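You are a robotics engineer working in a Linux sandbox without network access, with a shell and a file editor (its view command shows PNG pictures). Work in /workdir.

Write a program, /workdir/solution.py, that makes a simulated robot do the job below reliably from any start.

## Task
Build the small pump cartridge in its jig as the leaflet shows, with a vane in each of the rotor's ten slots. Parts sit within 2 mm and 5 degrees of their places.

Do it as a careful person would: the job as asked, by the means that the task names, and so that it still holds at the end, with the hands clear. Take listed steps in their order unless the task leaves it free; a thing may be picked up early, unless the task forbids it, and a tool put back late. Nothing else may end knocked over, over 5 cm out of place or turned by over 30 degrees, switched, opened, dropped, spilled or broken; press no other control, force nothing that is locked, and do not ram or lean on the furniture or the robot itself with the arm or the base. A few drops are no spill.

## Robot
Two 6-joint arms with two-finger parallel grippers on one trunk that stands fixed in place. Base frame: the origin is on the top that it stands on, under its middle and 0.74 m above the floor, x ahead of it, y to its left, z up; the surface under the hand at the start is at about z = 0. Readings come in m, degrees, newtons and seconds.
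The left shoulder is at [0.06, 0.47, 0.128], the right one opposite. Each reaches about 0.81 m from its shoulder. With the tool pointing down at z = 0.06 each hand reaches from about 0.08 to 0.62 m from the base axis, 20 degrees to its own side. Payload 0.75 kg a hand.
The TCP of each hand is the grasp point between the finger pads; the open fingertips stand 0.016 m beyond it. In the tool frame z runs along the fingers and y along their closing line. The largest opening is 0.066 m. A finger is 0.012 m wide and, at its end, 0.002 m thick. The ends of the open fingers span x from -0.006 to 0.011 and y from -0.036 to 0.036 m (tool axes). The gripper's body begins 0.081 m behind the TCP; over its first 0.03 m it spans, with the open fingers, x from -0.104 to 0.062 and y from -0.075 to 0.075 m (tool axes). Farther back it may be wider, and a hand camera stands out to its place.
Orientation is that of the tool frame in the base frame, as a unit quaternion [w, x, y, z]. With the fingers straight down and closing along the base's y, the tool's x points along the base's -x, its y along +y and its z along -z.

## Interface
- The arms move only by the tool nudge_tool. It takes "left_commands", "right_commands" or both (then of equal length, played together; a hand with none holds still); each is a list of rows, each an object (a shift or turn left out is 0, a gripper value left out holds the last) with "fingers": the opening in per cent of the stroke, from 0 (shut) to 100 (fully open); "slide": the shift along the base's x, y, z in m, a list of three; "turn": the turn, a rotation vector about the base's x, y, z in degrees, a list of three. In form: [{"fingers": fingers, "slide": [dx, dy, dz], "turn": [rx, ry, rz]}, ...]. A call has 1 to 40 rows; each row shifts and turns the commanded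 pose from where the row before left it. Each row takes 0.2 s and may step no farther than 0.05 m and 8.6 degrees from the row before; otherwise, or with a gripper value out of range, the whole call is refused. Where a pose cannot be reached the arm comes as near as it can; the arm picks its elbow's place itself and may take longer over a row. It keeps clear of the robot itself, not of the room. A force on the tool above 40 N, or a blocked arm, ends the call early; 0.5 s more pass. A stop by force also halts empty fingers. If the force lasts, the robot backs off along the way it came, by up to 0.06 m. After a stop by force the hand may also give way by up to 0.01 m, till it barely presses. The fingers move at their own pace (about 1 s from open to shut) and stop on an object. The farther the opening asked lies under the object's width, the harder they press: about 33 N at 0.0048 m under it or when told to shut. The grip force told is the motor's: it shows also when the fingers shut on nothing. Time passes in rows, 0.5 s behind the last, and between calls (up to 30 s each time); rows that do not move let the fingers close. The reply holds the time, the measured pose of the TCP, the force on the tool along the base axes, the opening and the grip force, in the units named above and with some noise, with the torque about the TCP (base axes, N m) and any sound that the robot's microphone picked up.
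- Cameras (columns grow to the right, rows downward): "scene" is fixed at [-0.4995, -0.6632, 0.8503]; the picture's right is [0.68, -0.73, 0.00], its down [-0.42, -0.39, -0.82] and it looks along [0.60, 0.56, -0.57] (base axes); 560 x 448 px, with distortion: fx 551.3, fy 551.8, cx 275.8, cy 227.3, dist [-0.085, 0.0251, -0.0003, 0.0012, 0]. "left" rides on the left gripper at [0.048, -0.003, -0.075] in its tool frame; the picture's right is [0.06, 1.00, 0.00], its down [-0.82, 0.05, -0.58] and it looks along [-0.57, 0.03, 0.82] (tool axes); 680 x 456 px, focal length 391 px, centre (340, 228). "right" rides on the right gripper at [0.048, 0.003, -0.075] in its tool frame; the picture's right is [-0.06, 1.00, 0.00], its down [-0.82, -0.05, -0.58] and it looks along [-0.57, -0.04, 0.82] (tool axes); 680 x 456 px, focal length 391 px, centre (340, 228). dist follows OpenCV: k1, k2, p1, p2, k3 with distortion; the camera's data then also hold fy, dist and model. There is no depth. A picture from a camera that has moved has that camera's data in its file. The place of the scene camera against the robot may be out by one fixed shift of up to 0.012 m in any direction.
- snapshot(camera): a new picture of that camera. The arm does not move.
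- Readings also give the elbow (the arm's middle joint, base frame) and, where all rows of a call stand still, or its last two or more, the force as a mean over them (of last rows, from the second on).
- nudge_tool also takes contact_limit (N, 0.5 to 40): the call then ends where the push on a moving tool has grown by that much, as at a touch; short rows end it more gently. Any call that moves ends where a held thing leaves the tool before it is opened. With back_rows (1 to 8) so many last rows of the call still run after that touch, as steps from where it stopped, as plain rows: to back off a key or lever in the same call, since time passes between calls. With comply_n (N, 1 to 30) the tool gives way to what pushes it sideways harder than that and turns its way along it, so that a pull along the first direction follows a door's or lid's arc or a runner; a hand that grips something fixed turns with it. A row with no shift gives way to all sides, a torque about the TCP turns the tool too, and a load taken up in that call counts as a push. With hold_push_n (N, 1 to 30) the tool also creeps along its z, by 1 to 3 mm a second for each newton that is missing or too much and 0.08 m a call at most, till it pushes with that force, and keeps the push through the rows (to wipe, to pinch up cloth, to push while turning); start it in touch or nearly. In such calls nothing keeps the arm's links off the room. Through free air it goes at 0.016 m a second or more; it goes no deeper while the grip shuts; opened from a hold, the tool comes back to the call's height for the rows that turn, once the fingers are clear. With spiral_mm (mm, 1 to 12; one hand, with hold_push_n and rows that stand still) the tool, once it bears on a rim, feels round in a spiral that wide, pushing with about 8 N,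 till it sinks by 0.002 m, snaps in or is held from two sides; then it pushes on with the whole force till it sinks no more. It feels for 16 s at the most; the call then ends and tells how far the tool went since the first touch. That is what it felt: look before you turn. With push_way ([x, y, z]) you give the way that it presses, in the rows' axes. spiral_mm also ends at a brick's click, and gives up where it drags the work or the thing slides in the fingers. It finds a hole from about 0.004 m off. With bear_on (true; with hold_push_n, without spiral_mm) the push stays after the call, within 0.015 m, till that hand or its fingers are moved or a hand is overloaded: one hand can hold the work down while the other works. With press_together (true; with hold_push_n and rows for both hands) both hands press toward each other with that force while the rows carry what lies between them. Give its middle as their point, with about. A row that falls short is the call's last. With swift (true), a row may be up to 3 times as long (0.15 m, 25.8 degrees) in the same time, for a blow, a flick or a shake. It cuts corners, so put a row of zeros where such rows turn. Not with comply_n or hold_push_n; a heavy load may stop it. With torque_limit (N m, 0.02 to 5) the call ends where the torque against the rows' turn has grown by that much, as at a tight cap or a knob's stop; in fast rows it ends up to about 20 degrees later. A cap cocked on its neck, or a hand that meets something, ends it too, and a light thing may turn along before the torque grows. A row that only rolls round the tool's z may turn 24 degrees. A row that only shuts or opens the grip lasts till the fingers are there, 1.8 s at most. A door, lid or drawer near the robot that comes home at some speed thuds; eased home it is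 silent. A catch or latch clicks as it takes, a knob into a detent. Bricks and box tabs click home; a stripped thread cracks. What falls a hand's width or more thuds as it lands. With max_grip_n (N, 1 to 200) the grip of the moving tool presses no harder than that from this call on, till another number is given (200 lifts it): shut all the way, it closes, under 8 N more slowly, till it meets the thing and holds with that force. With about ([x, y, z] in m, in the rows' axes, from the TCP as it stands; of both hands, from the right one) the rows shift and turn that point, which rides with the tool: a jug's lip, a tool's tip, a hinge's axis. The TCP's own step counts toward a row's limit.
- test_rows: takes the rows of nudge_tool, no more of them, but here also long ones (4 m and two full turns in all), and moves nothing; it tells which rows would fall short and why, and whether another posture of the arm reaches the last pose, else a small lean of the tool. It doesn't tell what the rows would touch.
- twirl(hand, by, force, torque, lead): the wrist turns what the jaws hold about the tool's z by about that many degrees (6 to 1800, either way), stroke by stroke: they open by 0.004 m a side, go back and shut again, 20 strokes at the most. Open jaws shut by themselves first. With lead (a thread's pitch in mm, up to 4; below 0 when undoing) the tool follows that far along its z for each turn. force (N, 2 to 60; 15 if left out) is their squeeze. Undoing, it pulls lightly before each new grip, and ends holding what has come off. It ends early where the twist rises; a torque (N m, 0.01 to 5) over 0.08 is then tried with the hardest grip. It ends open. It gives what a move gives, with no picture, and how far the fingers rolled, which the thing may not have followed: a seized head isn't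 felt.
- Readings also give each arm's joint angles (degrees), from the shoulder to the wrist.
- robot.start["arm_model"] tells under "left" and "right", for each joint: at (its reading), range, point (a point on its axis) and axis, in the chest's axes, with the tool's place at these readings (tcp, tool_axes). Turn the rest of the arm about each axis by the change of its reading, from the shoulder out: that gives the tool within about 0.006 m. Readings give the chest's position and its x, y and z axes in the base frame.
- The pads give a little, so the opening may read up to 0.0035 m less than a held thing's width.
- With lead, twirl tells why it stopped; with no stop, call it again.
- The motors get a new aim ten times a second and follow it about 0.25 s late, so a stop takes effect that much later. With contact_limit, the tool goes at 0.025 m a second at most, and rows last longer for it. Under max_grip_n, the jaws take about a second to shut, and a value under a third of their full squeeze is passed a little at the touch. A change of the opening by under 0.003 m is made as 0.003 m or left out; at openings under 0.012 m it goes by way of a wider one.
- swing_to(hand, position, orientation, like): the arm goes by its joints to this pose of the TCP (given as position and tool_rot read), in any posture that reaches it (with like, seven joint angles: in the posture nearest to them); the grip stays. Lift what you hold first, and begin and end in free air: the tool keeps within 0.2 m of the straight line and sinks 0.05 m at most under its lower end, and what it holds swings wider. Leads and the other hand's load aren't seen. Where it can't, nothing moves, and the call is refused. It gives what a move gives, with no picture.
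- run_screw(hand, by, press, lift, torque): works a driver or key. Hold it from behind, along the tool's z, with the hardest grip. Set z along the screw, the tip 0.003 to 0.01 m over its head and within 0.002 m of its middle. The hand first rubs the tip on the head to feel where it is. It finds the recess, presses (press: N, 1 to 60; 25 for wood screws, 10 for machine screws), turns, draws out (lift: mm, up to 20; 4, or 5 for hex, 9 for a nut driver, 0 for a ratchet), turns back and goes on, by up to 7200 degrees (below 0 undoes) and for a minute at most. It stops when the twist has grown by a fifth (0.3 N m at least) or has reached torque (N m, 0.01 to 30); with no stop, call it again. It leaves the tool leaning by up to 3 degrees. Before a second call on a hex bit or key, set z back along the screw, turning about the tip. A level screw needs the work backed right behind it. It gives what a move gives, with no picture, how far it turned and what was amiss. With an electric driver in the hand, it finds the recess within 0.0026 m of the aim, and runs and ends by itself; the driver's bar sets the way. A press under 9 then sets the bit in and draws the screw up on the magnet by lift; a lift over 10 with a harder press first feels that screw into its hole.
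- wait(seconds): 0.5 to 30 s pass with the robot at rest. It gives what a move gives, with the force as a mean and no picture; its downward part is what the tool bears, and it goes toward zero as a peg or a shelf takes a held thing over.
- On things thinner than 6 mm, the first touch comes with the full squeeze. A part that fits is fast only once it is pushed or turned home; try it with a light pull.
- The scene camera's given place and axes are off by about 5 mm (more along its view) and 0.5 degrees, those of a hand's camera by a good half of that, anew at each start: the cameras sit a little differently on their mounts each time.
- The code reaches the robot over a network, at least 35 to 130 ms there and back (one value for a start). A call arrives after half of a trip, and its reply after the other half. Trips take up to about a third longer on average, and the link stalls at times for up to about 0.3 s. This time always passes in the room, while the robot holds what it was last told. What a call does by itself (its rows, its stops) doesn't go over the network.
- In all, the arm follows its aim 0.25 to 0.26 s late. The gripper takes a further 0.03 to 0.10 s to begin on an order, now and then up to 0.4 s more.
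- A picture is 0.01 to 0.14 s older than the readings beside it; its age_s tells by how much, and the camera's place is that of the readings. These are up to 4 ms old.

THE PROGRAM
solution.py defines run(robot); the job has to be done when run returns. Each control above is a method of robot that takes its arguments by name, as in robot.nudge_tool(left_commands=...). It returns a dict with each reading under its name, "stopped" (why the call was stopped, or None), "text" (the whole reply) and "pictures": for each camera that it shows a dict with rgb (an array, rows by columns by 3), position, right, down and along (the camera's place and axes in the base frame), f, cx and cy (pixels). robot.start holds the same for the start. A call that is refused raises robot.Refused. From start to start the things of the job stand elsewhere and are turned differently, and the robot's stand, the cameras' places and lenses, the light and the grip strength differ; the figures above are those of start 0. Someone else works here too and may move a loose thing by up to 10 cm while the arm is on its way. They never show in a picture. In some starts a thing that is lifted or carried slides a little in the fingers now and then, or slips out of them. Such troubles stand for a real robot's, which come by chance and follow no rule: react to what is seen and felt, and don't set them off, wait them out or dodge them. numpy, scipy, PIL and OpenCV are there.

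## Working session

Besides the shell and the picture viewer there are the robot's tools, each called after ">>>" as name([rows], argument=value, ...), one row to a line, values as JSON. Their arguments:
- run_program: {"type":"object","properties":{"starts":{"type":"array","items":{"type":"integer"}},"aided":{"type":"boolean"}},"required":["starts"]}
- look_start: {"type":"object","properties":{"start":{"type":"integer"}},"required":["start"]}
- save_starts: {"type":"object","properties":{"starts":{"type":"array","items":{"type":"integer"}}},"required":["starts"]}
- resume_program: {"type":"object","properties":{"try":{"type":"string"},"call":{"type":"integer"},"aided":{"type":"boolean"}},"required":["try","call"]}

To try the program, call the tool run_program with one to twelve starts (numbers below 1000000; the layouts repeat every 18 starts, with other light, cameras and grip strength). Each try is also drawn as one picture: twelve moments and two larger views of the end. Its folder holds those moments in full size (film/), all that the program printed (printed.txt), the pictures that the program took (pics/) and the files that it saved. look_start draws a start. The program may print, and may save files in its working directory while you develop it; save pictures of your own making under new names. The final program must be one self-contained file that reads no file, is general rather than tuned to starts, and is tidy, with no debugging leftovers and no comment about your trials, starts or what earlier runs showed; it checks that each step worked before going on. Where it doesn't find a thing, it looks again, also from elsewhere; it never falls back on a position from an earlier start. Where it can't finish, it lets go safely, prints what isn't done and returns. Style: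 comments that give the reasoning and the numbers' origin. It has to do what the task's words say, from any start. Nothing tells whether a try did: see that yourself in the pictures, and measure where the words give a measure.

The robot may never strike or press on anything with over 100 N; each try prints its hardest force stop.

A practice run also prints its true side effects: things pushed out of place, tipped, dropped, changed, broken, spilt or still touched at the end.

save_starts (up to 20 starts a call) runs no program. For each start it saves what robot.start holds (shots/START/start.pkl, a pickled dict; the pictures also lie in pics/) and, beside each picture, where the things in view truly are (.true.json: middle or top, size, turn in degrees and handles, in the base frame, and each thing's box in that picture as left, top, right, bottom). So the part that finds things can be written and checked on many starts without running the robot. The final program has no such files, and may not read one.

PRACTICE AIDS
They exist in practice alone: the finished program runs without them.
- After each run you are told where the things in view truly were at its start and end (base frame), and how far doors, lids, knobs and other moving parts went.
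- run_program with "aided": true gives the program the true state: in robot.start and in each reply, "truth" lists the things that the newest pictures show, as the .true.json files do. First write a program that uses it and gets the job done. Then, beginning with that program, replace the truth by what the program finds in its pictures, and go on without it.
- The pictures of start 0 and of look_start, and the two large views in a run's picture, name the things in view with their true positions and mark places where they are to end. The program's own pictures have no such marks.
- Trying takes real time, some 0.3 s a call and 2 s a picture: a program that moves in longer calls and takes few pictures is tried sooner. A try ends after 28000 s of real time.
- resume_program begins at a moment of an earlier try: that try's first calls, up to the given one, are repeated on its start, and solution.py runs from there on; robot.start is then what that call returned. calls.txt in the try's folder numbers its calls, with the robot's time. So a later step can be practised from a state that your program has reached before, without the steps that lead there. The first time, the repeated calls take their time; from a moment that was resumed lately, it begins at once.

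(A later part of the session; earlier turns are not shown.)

```bash
cd /workdir && wc -l src/*.py && cat dev/build.sh && cat src/h_strays.py
```

```text
   130 src/a_head.py
   219 src/b_shapes.py
   214 src/c_vision.py
   333 src/d_arm.py
   147 src/e_bench.py
   415 src/f_parts.py
   350 src/g_vanes.py
   331 src/h_strays.py
    23 src/i_run.py
  2162 total
#!/bin/sh
# build.sh            -> final program;  build.sh dev [extra.py] -> with the harness
cd /workdir
if [ "$1" = dev ]; then shift; cat src/*.py dev/harness.py "$@" > solution.py; else cat src/*.py | grep -v '#D$' > solution.py; fi
python3 -c "compile(open('solution.py').read(),'s','exec')"


# ---------------------------------------------------------------- a vane that has fallen
# Lying flat, it can only be taken by its edges. Taken near one end with the hand leaning far
# back, it hangs upright once the hand has tipped forward by a right angle; it is then stood in a
# pocket. Where there is no room for that, or it leans on something, it is first taken from above
# and laid somewhere clear. If it stands on its edge or its end, it is pushed over first.

SPARE = 8.0                                # by so much the fingers open wider than what they take
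EDGE_OPENING = VANE_WIDTH + SPARE
STOOD_UP = pose([BODY / 2, 0, VANE_THICKNESS / 2], rot([0, -90, 0]))   # EDGEWISE's frame in that of LYING
ROOMY = 40.0                               # up to this cost, the gripper passes everything by 5 mm or more
ON_ITS_BED = [10, 10, 0.1, 0.3, 0.1, 10]   # so small a thing tells its distance badly, so its height is taken as known
ON_A_PROP = [10, 10, 0.5, 3, 3, 10]
DOUBTFUL = 0.35                            # a view that scores less than this speaks against a vane
SWEEP = 16.0                               # across a standing vane; it tips over within 5 mm
Stray = namedtuple("Stray", "shape pose score")


def edge_grasp(lean, along, yaw=0):
    """Has the pads' lowest corner that far along a lying vane, on what it lies on."""
    axes = pointing_down(yaw, lean)
    return pose(polar(along, yaw) - axes @ (FINGERTIP + [5, 0, 0]), axes)


def width_in(grasp):
    return norm(grasp[:2, 1] * [BODY, VANE_WIDTH])


FLAT_GRASP = edge_grasp(-45, -10)
# Grasps from above, each with its cost. By its ends it slips easily, but beside a wall no finger fits between.
PLAIN_GRASPS = ([(edge_grasp(*way), 0) for way in product((0, -20), (-5, -12, 4), (0, 180))]
                + [(edge_grasp(lean, along, yaw), 30 - lean + 8 * abs(along + 5)) for yaw in (90, -90)
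                   for lean, along in [(0, -5), (-10, -5), (-20, -5), (-30, -5), (0, -2), (0, -8), (-10, -8)]])


def rest_on(arm, goal):
    """Comes down till the fingertips rest lightly on what is there. A leaning hand presses
    with over 4 N for each mm, so it feels its way."""
    arm.come_down(raised(goal, 12), 1.5)
    arm.come_down(raised(goal, 4), 0.6)
    for _ in range(6):
        arm.creep(np.r_[-2 * UP, 0, 0, 0])
        print('  feel down', round((arm.pose - goal)[2, 3], 1), arm.force)  #D
        if arm.force[2] > 8:
            break


def both_ends(lying):
    return lying, lying @ level((0, 0, 0), 180)


def is_solid(points, bodies):
    return np.any([shape.solid(apply(inv(T), points)) for shape, T in bodies], axis=0)


def box_of(shape):
    """A vane's middle, and the directions of its length, width and thickness."""
    middle = shape.edges[:, :3].mean(0)
    return middle, *np.linalg.svd(shape.edges[:, :3] - middle, full_matrices=False)[2]


def end_stopped(shape):
    """For searching: with crosswise samples beyond its ends, lines that run on past them count against it."""
    middle, length, _, _ = box_of(shape)
    stops = shape.edges[abs(shape.edges[:, 3:6] @ length) > 0.9]
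    stops[:, :3] += np.outer(np.sign((stops[:, :3] - middle) @ length), length) * (BODY / 2 + 2)
    stops[:, 2], stops[:, 3:6] = np.clip(stops[:, 2], 0, shape.faces[-1]), np.cross(UP, length)
    return shape._replace(edges=np.vstack([shape.edges, stops]))


def stands_out(view, shape, T):
    """Whether one of a vane's faces is of steel and differs from what lies beyond both its ends. Rims
    and the block's pockets also fit its outline, but they run on, or are deep blue."""
    middle, length, width, thickness = box_of(shape)
    faces = middle + np.outer((-0.5, 0.5), np.r_[width * VANE_WIDTH, thickness * VANE_THICKNESS]).reshape(4, 1, 3)
    inside, *beyond = (np.median(view.colours(view.project(apply(T, faces + np.outer(spots, length)))), axis=1)
                       for spots in (range(-13, 14, 2), range(21, 30, 2), range(-29, -20, 2)))
    steel = inside.min(1) > 0.62 * inside.max(1)   # steel has over 0.8 and the block under 0.5
    contrast = np.linalg.norm(inside - beyond, axis=2).min(0)
    return (contrast * steel).max() > (15 if shape is LYING else 45)   # a flat one may look much like the bench


class Assembler(VaneFitter):
    """Also picks up fallen vanes, and sees to it that every slot ends up filled."""

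    def __init__(self, robot):
        super().__init__(robot)
        # Where to look for a fallen vane, the likeliest first.
        self.leads = [np.array([x, y, 0.0]) for x, y in SURVEY["right"] + SURVEY["left"]]

    def landmarks(self):
        """A falling vane often ends on or beside the block or the jig, which hide it from most sides."""
        return [self.places[name][:3, 3] * [1, 1, 0] for name in ("block", "jig")]

    def bodies(self):
        jig = self.places["jig"]
        return [(self.stack(), jig), (FOOT, jig), (BLOCK, self.places["block"]),
                *((VANE, self.in_pocket(number)) for number in self.stock)]

    def blocked(self, tool, opening):
        """A cost for the fingers' running into the jig or the block, or passing within 2 mm of them."""
        def hits(opening):
            points = [a + share * (b - a) for a, b in combinations(finger_hull(opening), 2) for share in (0, 0.2, 0.5)]
            return is_solid(apply(raised(tool, 1.5), points), self.bodies()).any()
        return FAR * hits(opening) + 20 * hits(opening + 4)

    def see_stray(self, view, shape, near, radius, count=1):
        slack = ON_ITS_BED if shape is LYING else ON_A_PROP
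        sighting = view.find(shape, near, radius, slack, 8, self.bodies(), count, cell=1.0)
        score = sighting.score if stands_out(view, shape, sighting.pose) else min(0.2, sighting.score)
        return Sighting(upright(sighting.pose), score, sighting.seen)

    def strays_in(self, view, point, radius, shapes):
        """What looks like a vane round a point, on the stack, the jig's foot, the block or the bench."""
        jig, block, others = upright(self.places["jig"]), upright(self.places["block"]), self.bodies()
        beds = (raised(jig, STACK_TOP), 46), (raised(jig, JIG_TOP), 80), (raised(block, BLOCK_TOP), 80), (jig, np.inf)
        for shape, (bed, extent) in product(shapes, beds):
            frame = bed if extent < radius else pose((*point[:2], bed[2, 3]))
            step, count, cell = (6, 4, 1.0) if shape is LYING else (9, 8, 1.3)
            for merit, guess in view.search(end_stopped(shape), frame, min(extent, radius),
                                            np.arange(0, shape.period, step), count, cell):
                # The leaflet's drawing is full of lines like a propped vane's.
                borne = (is_solid(apply(guess, -2 * UP), others) if bed is not jig
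                         else shape is LYING or guess[0, 3] < LEAFLET + 30)
                if merit > 0 and borne and has_room(shape, guess, others):
                    sighting = self.see_stray(view, shape, guess, 5)
                    if sighting.score > FAIR and sighting.seen >= 50:
                        yield Stray(shape, sighting.pose, sighting.score)

    def identify(self, arm, point, earlier):
        """So small an outline also fits on other things, and a propped one shows well only from its side.
        So close looks are taken, till all the views together are for a vane or against it."""
        def weighed(stray):
            sightings = [self.see_stray(view, stray.shape, stray.pose, 4) for view in views]
            return stray._replace(score=sum(s.score - DOUBTFUL for s in sightings if s.seen >= 50))
        views, found = list(earlier), []
        for view, (against, sure) in zip(self.views_of(arm, point, (160, 170, 170), OBLIQUE, earlier),
                                         ((-1, 0.7), (0.15, 0.6), (0.4, 0.4))):
            views.append(view)
            found += self.strays_in(view, point, 18, [LYING, *PROPPED])
            stray = max(map(weighed, found), key=lambda stray: stray.score, default=Stray(None, None, 0))
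            print('STRAY?', np.round(point), stray.shape and ([s is stray.shape for s in [LYING] + PROPPED].index(True), P(stray.pose)), round(stray.score, 2))  #D
            if not against < stray.score < sure:
                return stray if stray.score >= sure else None
        return None

    def find_stray(self, points):
        """A vane near one of the points, or None."""
        refuted = []
        for point in points:
            arm = min(self.arms, key=lambda arm: norm((point - arm.chain.shoulder)[:2]) - 150 * (arm is self.active))
            self.ready(arm)
            views = list(self.views_of(arm, point, (220, 250)))
            for shapes in ([LYING], PROPPED):
                found = [stray for view in views for stray in self.strays_in(view, point, 170, shapes)]
                for shape, place, _ in sorted(found, key=lambda stray: -stray.score)[:3]:
                    middle = apply(place, box_of(shape)[0])
                    if all(norm(middle - other) > 10 for other in refuted):
                        stray = self.identify(arm, middle, views)
                        if stray is not None:
                            return stray
                        refuted.append(middle)
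        return None

    def push_over(self, shape, place):
        """Sweeps the shut fingertips over a standing vane, across its faces, to the side where it has
        more room and stays on its bed. Returns where to look for it."""
        def hindrance(way):
            room = [way * share + (x, y, 4) for share in (0.5, 1) for x in range(-20, 21, 5) for y in range(-14, 15, 4)]
            return (is_solid(apply(place, room), self.bodies()).sum()
                    - 4 * is_solid(apply(place, way - 2 * UP), self.bodies()))
        arm, way = self.active, min(polar(SWEEP, 90), polar(SWEEP, -90), key=hindrance)
        print('DRAG', arm.side, P(place), way, hindrance(way))  #D
        # Starting a little short, fingertips that miss its narrow top still push it over.
        start = apply(place, UP * shape.faces[-1] - 2 * unit(way))
        touch_down(arm, self.poise(arm, start, lambda tool: self.blocked(tool, 0)))
        arm.creep(np.r_[place[:3, :3] @ way, 0, 0, 0], step=2)
        arm.lift(45)
        return apply(place, way)

    def pick_up(self, arm, shape, lying, grasp):
        """Takes a lying vane with the fingertips resting lightly beside it. Returns its pose in the tool frame."""
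        def seen(view, near, radius):
            sighting = view.find(shape, near, radius, ON_ITS_BED if shape is LYING else ON_A_PROP, 8, self.bodies(), 3)
            if sighting.score < FAIR:
                raise Trouble("it is no longer where it was")
            return upright(sighting.pose)
        jig, width = self.places["jig"], width_in(grasp)
        self.ready(arm)
        lying = pose((self.places["jig"] - jig)[:3, 3]) @ lying   # if the other arm found it: the two see things apart
        arm.shunned.append(lying @ grasp)   # if the vane is still there afterwards, it is tried another way
        behind = pose(10 * unit(grasp[:3, 0] * [1, 1, 0]))
        lying = seen(arm.look_from(backed(lying @ behind @ grasp, HOVER), width + SPARE), lying, 30)
        for tries_left in (2, 1, 0):
            rest_on(arm, lying @ grasp)
            # The fingertips now rest on its bed, which tells its true height.
            lying = seen(arm.look(), raised(lying, (arm.pose - lying @ grasp)[2, 3]), 10)
            print('touched', twist_to(lying @ grasp, arm.pose), arm.force)  #D
            if norm((arm.pose - lying @ grasp)[:2, 3]) < 3 or not tries_left:
                break
            arm.lift(16)
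        arm.take_hold(width)
        held = as_gripped(arm, grasp, lying)
        arm.lift(45)
        arm.shunned.pop()
        return held

    def leaning_cost(self, arm, end):
        """How awkward it is to take a lying vane in such a way that it can be stood up. An arm
        whose wrist comes straight on the way up does not get any higher."""
        goal = end @ FLAT_GRASP
        cost = self.cost(arm, goal)
        angles = arm.chain.solve(raised(goal, 80)) if cost < ROOMY else None
        if angles is None:
            return cost + ROOMY
        return (cost + self.blocked(goal, EDGE_OPENING) + 2 * max(0, 30 - angles[4])
                + arm.strain(backed(goal, HOVER + 15)) / 2)

    def move_clear(self, shape, lying, stander):
        """Lays a vane where the arm that is to stand it up has room to lean. Returns that place."""
        def awkwardness(arm, grasp):
            opening = width_in(grasp) + SPARE
            return (self.cost(arm, lying @ grasp, opening, ["jig", "block"]) + self.blocked(lying @ grasp, opening)
                    + self.cost(arm, backed(lying @ grasp, HOVER), opening) / 4)
        cost, arm, grasp = min(((cost + awkwardness(arm, grasp), arm, grasp) for arm in self.arms
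                                for grasp, cost in PLAIN_GRASPS), key=lambda way: way[0])
        if cost > FAR:
            raise Trouble("one has fallen where the fingers cannot get at it")
        # 65 mm keep the vane and the fingertips clear of the jig's foot and the block's corners too.
        clearings = [point + UP * self.places["jig"][2, 3] for point in CLEARINGS if min(self.gaps([point], ())) > 65]
        spots = [(cost + self.cost(arm, end @ grasp) + 0.02 * norm((end - lying)[:3, 3]), end)
                 for spot in starmap(level, product(clearings, range(0, 360, 45)))
                 for cost in [self.leaning_cost(stander, spot)] if cost < ROOMY / 2 for end in both_ends(spot)]
        cost, spot = min(spots, key=lambda pair: pair[0], default=(np.inf, None))
        if cost > ROOMY:
            raise Trouble("there is no clear place for a fallen one within reach")
        print('CLEAR', arm.side, P(spot), cost, awkwardness(arm, grasp), round(width_in(grasp)))  #D
        self.pick_up(arm, shape, lying, grasp)
        goal = at_height(spot, arm.jig[2, 3]) @ grasp
        arm.travel(raised(goal, 30))
        rest_on(arm, goal)
        arm.let_go(40)
        return spot[:3, 3]

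    def tipped_cost(self, arm, number, side):
        """How awkward it is to stand a vane that is held by its edges in a pocket. The box at the far end
        of the gripper's bracket then comes low too. Over one of the last pockets, little of the block shows."""
        goal = self.in_pocket(number, side) @ inv(STOOD_UP) @ FLAT_GRASP
        gap = min(self.gaps(apply(goal, [(-125, y, -130) for y in (-22, 0, 22)]), ["block"]))
        return (self.cost(arm, goal, EDGE_OPENING, ["block"]) + 10 * max(0, 15 - gap)
                + arm.strain(raised(goal, 50)) + 0.2 * abs(POCKETS[number][1]))

    def rescue(self, stray):
        """Brings a fallen vane back into the block, step by step. That is easier once the block is
        empty, so till then it is left wherever it lies lower than the hand has to go."""
        for _ in range(6):
            shape, place, _ = stray
            self.leads.insert(0, place[:3, 3] * [1, 1, 0])
            if self.stock and (place - self.places["jig"])[2, 3] + shape.faces[-1] < 30:
                return
            arm, number, side = min(product(self.arms, set(ALL_POCKETS) - self.stock, (-90, 90)),
                                    key=lambda way: self.tipped_cost(*way))
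            end = min(both_ends(place), key=lambda end: self.leaning_cost(arm, end))
            print('RESCUE', arm.side, shape is LYING, P(end), self.leaning_cost(arm, end), number, side, self.tipped_cost(arm, number, side))  #D
            if shape is LYING and not self.stock and self.leaning_cost(arm, end) < ROOMY:
                self.pocket(arm, EDGEWISE, self.pick_up(arm, LYING, end, FLAT_GRASP) @ STOOD_UP, number, side)
                return
            stands = shape is ON_EDGE or shape is ON_END
            point = self.push_over(shape, place) if stands else self.move_clear(shape, place, arm)
            self.leads[0] = point * [1, 1, 0]
            stray = self.find_stray(self.leads[:1])
            if stray is None:
                raise Trouble("it is not where it was put")
        raise Trouble("it cannot be got hold of")

    def gather(self, points):
        """Counts the pockets anew. If a vane is missing, looks for it round the points and sees
        to it. Returns False if it stays missing."""
        self.count_pockets(self.active)
        if len(self.stock) >= len(self.empty):
            return True
        stray = self.find_stray(points)
        if stray is not None:
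            self.rescue(stray)
        return stray is not None

    def fill_slots(self):
        """Fits the vanes that stand in the block."""
        station = self.choose_station()
        for _ in range(2):   # the arms see things a little apart, so the choice is made again with the arm's own view
            arm = station.arm
            self.ready(arm)
            self.count_pockets(arm)
            station = self.choose_station()
            print('STATION', station.arm.side, station[1:])  #D
            if station.arm is arm:
                break
        self.ready(station.arm)
        while self.empty and self.stock:
            if station.costs[list(self.stock)].min() > AWKWARD and self.relay(station):
                return
            move = self.choose_move(station, self.stock)
            if move.number is None:
                raise Trouble("one of them is out of reach")
            self.fit_vane(station.arm, move)

    def fit_vanes(self):
        """Goes on until all ten slots are seen to be filled."""
        mishap, counts = False, []
        while counts.count(len(self.empty)) < 8:   # so many rounds without headway
            counts.append(len(self.empty))
            with tolerating("The vanes"):
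                if mishap:
                    self.gather(self.leads[:1])
                self.count_slots(self.active)
                print('EMPTY', len(self.empty))  #D
                if not self.empty:
                    return
                if not self.stock and not self.gather(self.leads[:1] + self.landmarks() + self.leads[1:]):
                    break
                self.fill_slots()
                mishap = False
                continue
            mishap = True
            self.leads.insert(0, self.active.pose[:3, 3] * [1, 1, 0])
            with tolerating("The vanes"):
                if self.active.holding:
                    lower(self.active, FINGERTIP[2], PUSH)
                self.active.let_go(40)
        raise Trouble(f"{len(self.empty)} of the slots could not be filled")
```

```bash
cd /workdir && cat dev/x7.py dev/x17.py dev/x18.py; cat dev/sum.sh
```

```text
_bi,_fv,_sv=Assembler.build_in,Assembler.fit_vanes,Assembler.survey
def _build_in(self,name):
    DEV['b']=self;_bi(self,name)
    if name=='ring': self.active.play([]);save_state(self,'ringed')
    if name=='cover': self.active.play([]);save_state(self,'covered')
def _fit_vanes(self): _fv(self);self.active.play([]);save_state(self,'vaned')
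def _survey(self,shapes):
    DEV['b']=self;DEV['verbose']=0;_sv(self,shapes);DEV['verbose']=1;print({k:P(v) for k,v in self.places.items() if 'base' not in k})
Assembler.build_in,Assembler.fit_vanes,Assembler.survey=_build_in,_fit_vanes,_survey
_run=run
def run(robot):
    try: _run(robot);print('DONE time',DEV['b'].active.reply['time_s'],time.process_time())
    except Exception: print(traceback.format_exc())

# full run, with vanes let go on their way
NDROP=2
class Proxy:
    def __init__(s,r): s.r=r;s.start=r.start;s.Refused=r.Refused
    def nudge_tool(s,**k):
        if 'inject' in DEV:
            rows=next(iter(k.values()));rows[min(DEV.pop('inject'),len(rows)-1)]['fingers']=20.0
        return s.r.nudge_tool(**k)
    def snapshot(s,**k):
        r=s.r.snapshot(**k);DEV['truth']=r.get('truth',[])
        o=[(np.round(np.array(t['centre'])*1000).tolist(),t['yaw'],t['tilt'],round((t['foot_top_z'][1]-t['foot_top_z'][0])*1000)) for t in odd()]
        if o and DEV.get('watch') and not same(o,DEV.get('odd')): print('TRUTH',o);DEV['odd']=o
        return r
def same(a,b): return b is not None and all(any(norm(np.subtract(x[0],y[0]))<2 for y in b) for x in a)
def odd(): return [t for t in DEV['truth'] if t['name']=='small vane' and (t['tilt']>12 or not (0.019<t['centre'][2]<0.023 or abs(t['centre'][2]-.049)<.002)) and t['centre'][2]<.09]
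def _drop_play(self, twists, opening=None, rest=1):
    if self.holding and self.holding<4 and opening is None and DROP['left'] > 0 and len(twists):
        DROP['t']-=len(twists)
        if DROP['t']<0:
            n=len(twists)+DROP['t'];DROP['left']-=1;DEV['inject']=n;self.holding=0.0
            _play2(self,list(twists[:n+3]),None,2)
            print('DROP vane',PT(self.pose),'jig',PT(self.jig));DEV['watch']=1
            raise Slip('it slipped out of the fingers')
    return _play2(self, twists, opening, rest)
Arm.play=_drop_play
WHEN=set(DROP['rng'].sample(range(10),NDROP));COUNT=[0]
_fit1=Assembler.fit_vane
def _fit_vane(self,arm,move):
    DROP.update(left=int(COUNT[0] in WHEN),t=DROP['rng'].randrange(6,34));COUNT[0]+=1;DEV['watch']=0
    try: _fit1(self,arm,move)
    finally: DROP['left']=0;DEV['watch']=1
Assembler.fit_vane=_fit_vane
_fs=Assembler.find_stray
def _find_stray(self,points):
    DEV['verbose']=0;t=time.process_time();n=DEV['n']
    rec=dict(points=list(points),places=dict(self.places),stock=set(self.stock),built={k:v[1] for k,v in self.built.items()},n=n,truth=DEV.get('odd'))
    try: r=_fs(self,points[:6])
    finally: DEV['verbose']=1
    rec['truth2']=DEV.get('odd');pickle.dump(rec,open('stray%03d.pkl'%n,'wb'))
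    print('FOUND',None if r is None else ([s is r[0] for s in [LYING]+PROPPED].index(True),P(r[1])),'views',n+1,DEV['n'],'cpu %.0f'%(time.process_time()-t));return r
Assembler.find_stray=_find_stray
_run7=run
def run(robot): _run7(Proxy(robot))

# the last vane is let go on its way, over and over
NCYC=6
class Restart(Exception): pass
CY=dict(k=0,dropped=False)
def _fit_vane(self,arm,move):
    last=len(self.empty)==1
    if last and CY['dropped']:
        CY['dropped']=False;CY['k']+=1;print('RESCUED',CY['k'],'time',arm.reply['time_s']);raise Restart()
    drop=last and CY['k']<NCYC and arm.reply['time_s']<2600
    DROP.update(left=int(drop),t=DROP['rng'].randrange(6,34));DEV['watch']=0
    try: _fit1(self,arm,move)
    finally: CY['dropped']=drop and DROP['left']==0;DROP['left']=0;DEV['watch']=1
Assembler.fit_vane=_fit_vane
_fv18=Assembler.fit_vanes
def _fit_vanes18(self):
    while True:
        try: return _fv18(self)
        except Restart: self.leads=self.leads[-len(SURVEY['left']+SURVEY['right']):]
Assembler.fit_vanes=_fit_vanes18
Assembler.square_up=lambda self: None
_bi18=Assembler.build_in
Assembler.build_in=lambda self,name: None if name=='cover' else _bi18(self,name)
#!/bin/sh
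for d in /workdir/runs/$1_start*; do echo "== $(basename $d) $(grep -c '!!' $d/log.txt) stops, $(grep -c '^VANE' $d/log.txt) picks, $(grep -c '  entry' $d/log.txt) entries"; grep -h 'left the tool\|^DROP\|^TRUTH\|EMPTY\|^Not done\|^TRIM\|^SQUARE\|^RESCUE\|^FOUND\|^DRAG\|^STRAY\|^CLEAR\|^swing\|^The \|^A vane\|DONE\|Trouble\|Slip\|Error\|Stopped\|STATION' $d/log.txt | grep -v 'raise ' | cut -c1-150 | uniq -c | cut -c6-; done
```

```bash
cd /workdir && cat src/a_head.py src/b_shapes.py
```

```text
"""Builds the small pump cartridge: rotor, cam ring, ten vanes, inlet cover.

Lengths are in mm and angles in degrees; poses are 4x4 matrices in the base frame.
"""
import copy
from collections import namedtuple
from contextlib import contextmanager
from itertools import combinations, product, starmap

import cv2
import numpy as np
from scipy.optimize import least_squares
from scipy.spatial.transform import Rotation

UP = np.array([0.0, 0.0, 1.0])


class Trouble(Exception):
    """A step that could not be done."""


class Slip(Trouble):
    """What a hand held has left it."""


class Halt(Trouble):
    """A move was ended by force. The command then falls back to where the arm is, and a loaded arm sags."""


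@contextmanager
def tolerating(subject):
    """Tells what went wrong and goes on, so that the caller can try again."""
    try:
        yield
    except Trouble as trouble:
        print(f"{subject}: {trouble}.")


# ---------------------------------------------------------------- poses

def rot(vector):
    """Rotation matrix of a rotation vector in degrees."""
    return cv2.Rodrigues(np.radians(np.asarray(vector, float)))[0]


def rotvec(matrix):
    return Rotation.from_matrix(matrix[:3, :3]).as_rotvec(degrees=True)


def pose(place=(0, 0, 0), axes=None):
    T = np.eye(4)
    T[:3, 3] = place
    if axes is not None:
        T[:3, :3] = axes
    return T


def level(place, yaw):
    """An upright pose."""
    return pose(place, rot(UP * yaw))


def inv(T):
    return pose(-T[:3, :3].T @ T[:3, 3], T[:3, :3].T)


def apply(T, points):
    return np.asarray(points, float) @ T[:3, :3].T + T[:3, 3]


def nudged(T, twist):
    """T shifted by twist[:3] and turned about its own origin by twist[3:], along the outer axes."""
    return pose(T[:3, 3] + twist[:3], rot(twist[3:]) @ T[:3, :3])


def twist_to(T, goal):
    """The twist with which nudged() takes T to goal."""
    return np.r_[goal[:3, 3] - T[:3, 3], rotvec(goal[:3, :3] @ T[:3, :3].T)]


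def raised(T, height):
    return pose(T[:3, 3] + UP * height, T[:3, :3])


def at_height(T, height):
    return raised(T, height - T[2, 3])


def backed(T, height):
    """A tool pose drawn back along the fingers till it is that much higher. However the tool
    leans, what lay between them then stays in its camera's picture."""
    return T @ pose(UP * height / T[2, 2])


def upright(T):
    return level(T[:3, 3], yaw_of(T))


def yaw_of(T):
    return np.degrees(np.arctan2(T[1, 0] - T[0, 1], T[0, 0] + T[1, 1]))


def tilt_of(T):
    return np.degrees(np.arccos(np.clip(T[2, 2], -1, 1)))


def wrap(angle, period=360.0):
    return (angle + period / 2) % period - period / 2


def polar(radius, angle, z=0.0):
    return np.array([radius * np.cos(np.radians(angle)), radius * np.sin(np.radians(angle)), z])


def bearing(vector):
    return np.degrees(np.arctan2(vector[1], vector[0]))


def norm(vector):
    return float(np.linalg.norm(vector))


def unit(vectors):
    return vectors / np.maximum(np.linalg.norm(vectors, axis=-1, keepdims=True), 1e-9)


def pointing_down(yaw, lean=0.0):
    """Tool axes with the fingers down. The camera then looks along the bearing yaw;
    a positive lean swings the fingertips back under it, so that it looks more steeply."""
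    return rot(UP * yaw) @ rot([0, 180 + lean, 0])


# ---------------------------------------------------------------- what the things look like
# All sizes were measured in close pictures from many sides. Each thing has its origin in
# the middle of its underside; x runs through the dowel pins (or their holes, or a slot).

JIG_TOP = 14.0
PLATE_TOP = 32.0
SHAFT_TOP = 73.0
PIN_TOP = 75.0
PIN_X = 38.8
BODY = 34.0                       # height of the rotor, the ring and the vanes
STACK_TOP = PLATE_TOP + BODY
ROTOR_RADIUS = 31.0
SLOT_PITCH = 36.0
SLOT_FOOT = 20.7                  # radius at which a slot begins
RING_RADIUS = 46.0
RING_BORE = (31.7, 34.5)          # half axes of the cam
BOSS_RADIUS, BOSS_TOP = 18.3, 28.0
VANE_WIDTH, VANE_THICKNESS = 9.6, 2.8
BLOCK_TOP, POCKET_DEPTH = 16.0, 12.0
POCKETS = [np.array([x, y, BLOCK_TOP - POCKET_DEPTH]) for x in (-19.0, 19.0) for y in (-60.0, -30.0, 0.0, 30.0, 60.0)]
BOLT_HOLES = [polar(40.0, angle)[:2] for angle in (48, 132, 228, 312)]
PIN_HOLES = [(-PIN_X, 0.0), (PIN_X, 0.0)]
FINGERTIP = np.array([3.5, 0.0, 15.3])   # middle of the pads' end, in the tool frame

# edges: rows of (point, tangent, dark), where dark is 1 if the left side is the darker one,
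#     -1 if the right side is, and 0 if that depends on the light
# posts: upright cylinders (x, y, radius, from z, to z), whose outline depends on the viewer
# solid: tells which points lie inside, so that hidden edges are left out
# faces: heights of the edges that are seen from anywhere above, used in searching
# period: the turn after which the thing looks the same
# layer: how far from one of those heights an edge may lie and still be searched there
Shape = namedtuple("Shape", "name edges posts solid faces period layer", defaults=[0.0])


def cam_radius(angle):
    return 1 / norm(polar(1, angle)[:2] / RING_BORE)


def arc(radius, z, centre=(0, 0), span=(0, 360), dark=0, spacing=2.0):
    """Edge samples on a level circle or ellipse, anticlockwise."""
    a, b = np.broadcast_to(radius, 2)
    count = max(3, int(np.radians(span[1] - span[0]) * a / spacing))
    t = np.radians(span[0] + (span[1] - span[0]) * (np.arange(count) + 0.5) / count)
    points = np.c_[centre[0] + a * np.cos(t), centre[1] + b * np.sin(t), np.full(count, z)]
    return np.c_[points, unit(np.c_[-a * np.sin(t), b * np.cos(t), 0 * t]), np.full(count, dark)]


def line(start, end, dark=0, spacing=2.0):
    start, way = np.array(start, float), np.subtract(end, start)
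    count = max(2, int(norm(way) / spacing))
    points = start + np.outer((np.arange(count) + 0.5) / count, way)
    return np.c_[points, np.tile(unit(way), (count, 1)), np.full(count, dark)]


def rectangle(half_x, half_y, z, corner, dark=0, spacing=2.0):
    """The four sides of a level rectangle without its corners, anticlockwise."""
    sides = [line([half_x, corner - half_y, z], [half_x, half_y - corner, z], dark, spacing),
             line([half_x - corner, half_y, z], [corner - half_x, half_y, z], dark, spacing)]
    return repeated(sides, (0, 180))


def moved(edges, T):
    return np.c_[apply(T, edges[:, :3]), edges[:, 3:6] @ T[:3, :3].T, edges[:, 6]]


def repeated(pieces, angles):
    return np.vstack([moved(np.vstack(pieces), level((0, 0, 0), angle)) for angle in angles])


def in_post(points, radius, top, centre=(0, 0), bottom=-1.0):
    """Solids are kept 0.3 mm small, so that they do not hide their own edges."""
    x, y, z = np.moveaxis(points, -1, 0)
    return (np.hypot(x - centre[0], y - centre[1]) < radius - 0.3) & (z > bottom) & (z < top - 0.3)


def in_box(points, half_x, half_y, top):
    x, y, z = np.moveaxis(points, -1, 0)
    return (abs(x) < half_x - 0.3) & (abs(y) < half_y - 0.3) & (z > 0.3) & (z < top - 0.3)


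def plate_shape():
    port = [arc(34.3, PLATE_TOP, span=(25, 65), dark=1), arc(31.3, PLATE_TOP, span=(25, 65), dark=-1),
            arc(1.5, PLATE_TOP, polar(32.8, 64.9), (95, 215), dark=1),
            arc(1.5, PLATE_TOP, polar(32.8, 25.1), (235, 355), dark=1)]
    edges = [arc(45.66, PLATE_TOP, spacing=3), arc(6.24, SHAFT_TOP), repeated(port, (0, 90, 180, 270))]
    edges += [arc(2.08, PLATE_TOP, hole, dark=1, spacing=1.3) for hole in BOLT_HOLES]
    edges += [arc(1.6, PIN_TOP, pin, spacing=1.2) for pin in PIN_HOLES]
    posts = [(0, 0, 8.64, PLATE_TOP + 3, SHAFT_TOP - 3)]
    posts += [(x, y, 2.41, PLATE_TOP + 3, PIN_TOP - 2) for x, y in PIN_HOLES]

    def solid(p):
        return (in_post(p, RING_RADIUS - 0.3, PLATE_TOP) | in_post(p, 8.4, SHAFT_TOP - 1)
                | in_post(abs(p), 2.2, PIN_TOP - 1, PIN_HOLES[1]))
    return Shape("plate", np.vstack(edges), posts, solid, (PLATE_TOP,), 180)


def foot_shape():
    return Shape("foot", rectangle(51.7, 64.7, JIG_TOP, corner=12), [], lambda p: in_box(p, 51.7, 64.7, JIG_TOP),
                 (JIG_TOP,), 180)


def jig_shape():
    """The plate with the jig's foot. The plate can turn in it, so this is only for finding it."""
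    return PLATE._replace(name="jig", edges=np.vstack([PLATE.edges, FOOT.edges[::2]]), faces=(JIG_TOP, PLATE_TOP))


def rotor_shape():
    half = 1.9
    sector = [arc(30.65, BODY, span=(5, 31)), arc(ROTOR_RADIUS, 0, span=(5, 31), spacing=4),
              line([SLOT_FOOT, 1.4, BODY], [SLOT_FOOT, -1.4, BODY], spacing=0.9),
              line([SLOT_FOOT + 0.7, -half, BODY], [30, -half, BODY], spacing=1.2),
              line([30, half, BODY], [SLOT_FOOT + 0.7, half, BODY], spacing=1.2)]
    edges = np.vstack([arc(9.5, BODY), repeated(sector, np.arange(10) * SLOT_PITCH)])
    return Shape("rotor", edges, [(0, 0, ROTOR_RADIUS, 2, BODY - 2)],
                 lambda p: in_post(p, ROTOR_RADIUS - 0.3, BODY), (BODY,), SLOT_PITCH)


def ring_shape():
    edges = [arc(45.6, BODY, spacing=3), arc(RING_RADIUS, 0, spacing=5),
             arc((32.4, 35.15), BODY, spacing=3), arc(RING_BORE, 0, spacing=5)]
    edges += [arc(2.8, BODY, hole, dark=1, spacing=1.2) for hole in BOLT_HOLES + PIN_HOLES]

    def solid(p):
        in_bore = np.hypot(p[..., 0] / RING_BORE[0], p[..., 1] / RING_BORE[1]) < 1.02
        return in_post(p, RING_RADIUS - 0.3, BODY) & ~in_bore
    return Shape("ring", np.vstack(edges), [(0, 0, RING_RADIUS, 2, BODY - 2)], solid, (BODY,), 180)


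def filled_ring_shape():
    """The ring round the rotor: the gap between them is nearly black, and hides the bore's wall."""
    edges = [arc(45.6, BODY, spacing=3), arc(RING_RADIUS, 0, spacing=5), arc((31.9, 34.7), BODY - 0.5, dark=1)]
    edges += [arc(2.4, BODY - 0.4, hole, dark=1, spacing=1.2) for hole in BOLT_HOLES]
    edges += [arc(2.8, BODY, hole, spacing=1.2) for hole in PIN_HOLES]
    return RING._replace(edges=np.vstack(edges), solid=lambda p: in_post(p, RING_RADIUS - 0.3, BODY - 0.8))


def cover_shape():
    top, notch_x, notch_y = 12.0, 13.8, 34.7
    half = [arc(45.7, top, span=(-70, 70), spacing=3), arc(RING_RADIUS, 0, span=(-70, 70), spacing=5),
            line([-12, notch_y, top], [12, notch_y, top])]
    half += [line([x, notch_y + 0.5, top], [x, 43, top], spacing=1.4) for x in (-notch_x, notch_x)]
    edges = [repeated(half, (0, 180)), arc(BOSS_RADIUS - 0.3, BOSS_TOP, spacing=3),
             arc(BOSS_RADIUS, top, spacing=4), arc(11.0, BOSS_TOP, spacing=3), arc(9.0, BOSS_TOP, spacing=3)]
    edges += [arc(2.8, top, hole, dark=1, spacing=1.2) for hole in BOLT_HOLES + PIN_HOLES]

    def solid(p):
        in_notch = (abs(p[..., 0]) < notch_x + 0.3) & (abs(p[..., 1]) > notch_y - 0.3)
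        return in_post(p, RING_RADIUS - 0.3, top) & ~in_notch | in_post(p, BOSS_RADIUS - 0.3, BOSS_TOP)
    return Shape("cover", np.vstack(edges), [(0, 0, BOSS_RADIUS, top + 1, BOSS_TOP - 1)], solid,
                 (top, BOSS_TOP), 180)


def block_shape():
    mouth = rectangle(5.75, 2.5, BLOCK_TOP, corner=0.6)
    edges = [rectangle(36, 77, BLOCK_TOP, corner=7, spacing=3), rectangle(36, 77, 0, corner=7, dark=1, spacing=4)]
    edges += [moved(mouth, pose([x, y, 0])) for x, y, _ in POCKETS]
    return Shape("block", np.vstack(edges), [], lambda p: in_box(p, 36, 77, BLOCK_TOP), (BLOCK_TOP,), 180)


def vane_shape(length, width):
    x, y = length / 2, width / 2
    edges = [rectangle(x, y, z, corner=0.4, spacing=0.6) for z in (0, BODY)]
    edges += [line([i, j, 1], [i, j, BODY - 1], spacing=1.5) for i in (-x, x) for j in (-y, y)]
    return Shape("vane", np.vstack(edges), [], lambda p: in_box(p, x, y, BODY), (BODY,), 180)


def lying_shape():
    """A vane on its face. Its ends get as many samples as its sides, or any two long edges would pass for it."""
    x, y, top = BODY / 2, VANE_WIDTH / 2 - 0.2, VANE_THICKNESS
    ends = [line([x, 0.6 - y, z], [x, y - 0.6, z], spacing=0.4) for z in (0, top)]
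    sides = [line([x - 0.6, y, z], [0.6 - x, y, z], spacing=1.5) for z in (0, top)]
    return Shape("vane", repeated(ends + sides, (0, 180)), [], lambda p: in_box(p, x, y, top), (top,), 180)


def propped_shape(vane, tilt, period):
    """A vane tipped along its x from standing on its end."""
    T = pose(axes=rot([0, tilt, 0])) @ pose(-UP * BODY / 2)
    heights = apply(T, vane.edges[:, :3])[:, 2]
    T, top = raised(T, -heights.min()), np.ptp(heights)
    faces, step = np.linspace(0, top, int(top / 3) + 2, retstep=True)
    return Shape("vane", moved(vane.edges, T), [], lambda p: vane.solid(apply(inv(T), p)), faces, period, step / 2)


def combined(bodies):
    """One shape for upright bodies (shape, pose) that sit on each other, the uppermost last."""
    edges = np.vstack([moved(shape.edges, T) for shape, T in bodies])
    posts = [(*apply(T, [x, y, 0])[:2], radius, low + T[2, 3], high + T[2, 3])
             for shape, T in bodies for x, y, radius, low, high in shape.posts]
    top, seat = bodies[-1]
    return Shape("jig", edges, posts, lambda p: np.any([shape.solid(apply(inv(T), p)) for shape, T in bodies], 0),
                 tuple(z + seat[2, 3] for z in top.faces), 180)


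def finger_corners(opening, side):
    """Corners of a finger's outline as its own camera sees it, in the tool frame."""
    corners = np.array([[-17.93, 4.56, -30.0], [-1.52, 0, 15.3], [8.48, 0, 15.3], [8.48, 1.55, 15.3],
                        [14.39, 15.33, -15.0]])
    return (corners + [0, opening / 2, 0]) * [1, side, 1]


def finger_shape(opening):
    edges = []
    for side in (-1, 1):
        corners = finger_corners(opening, side)
        for a, b, spacing in zip(corners, corners[1:], (1.6, 0.6, 0.5, 1.2)):
            edges.append(line(a + 0.12 * (b - a), b - 0.12 * (b - a), dark=-side, spacing=spacing))
    return Shape("fingers", np.vstack(edges), [], lambda p: np.zeros(p.shape[:-1], bool), (), 360)


PLATE, FOOT, ROTOR, RING, COVER = plate_shape(), foot_shape(), rotor_shape(), ring_shape(), cover_shape()
JIG, FILLED_RING, BLOCK = jig_shape(), filled_ring_shape(), block_shape()
# The fingers close along a vane's y: on its faces, or, where it has to be picked up, on its edges.
VANE, EDGEWISE = vane_shape(VANE_WIDTH, VANE_THICKNESS), vane_shape(VANE_THICKNESS, VANE_WIDTH)
LYING = lying_shape()
# A fallen vane may also stand on its edge or its end, or lean on the shaft, the jig's foot or the block.
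ON_EDGE, ON_END = propped_shape(VANE, 90, 180), propped_shape(VANE, 0, 180)
PROPPED = [ON_EDGE, ON_END, propped_shape(EDGEWISE, 74, 360), propped_shape(EDGEWISE, 58, 360)]
```

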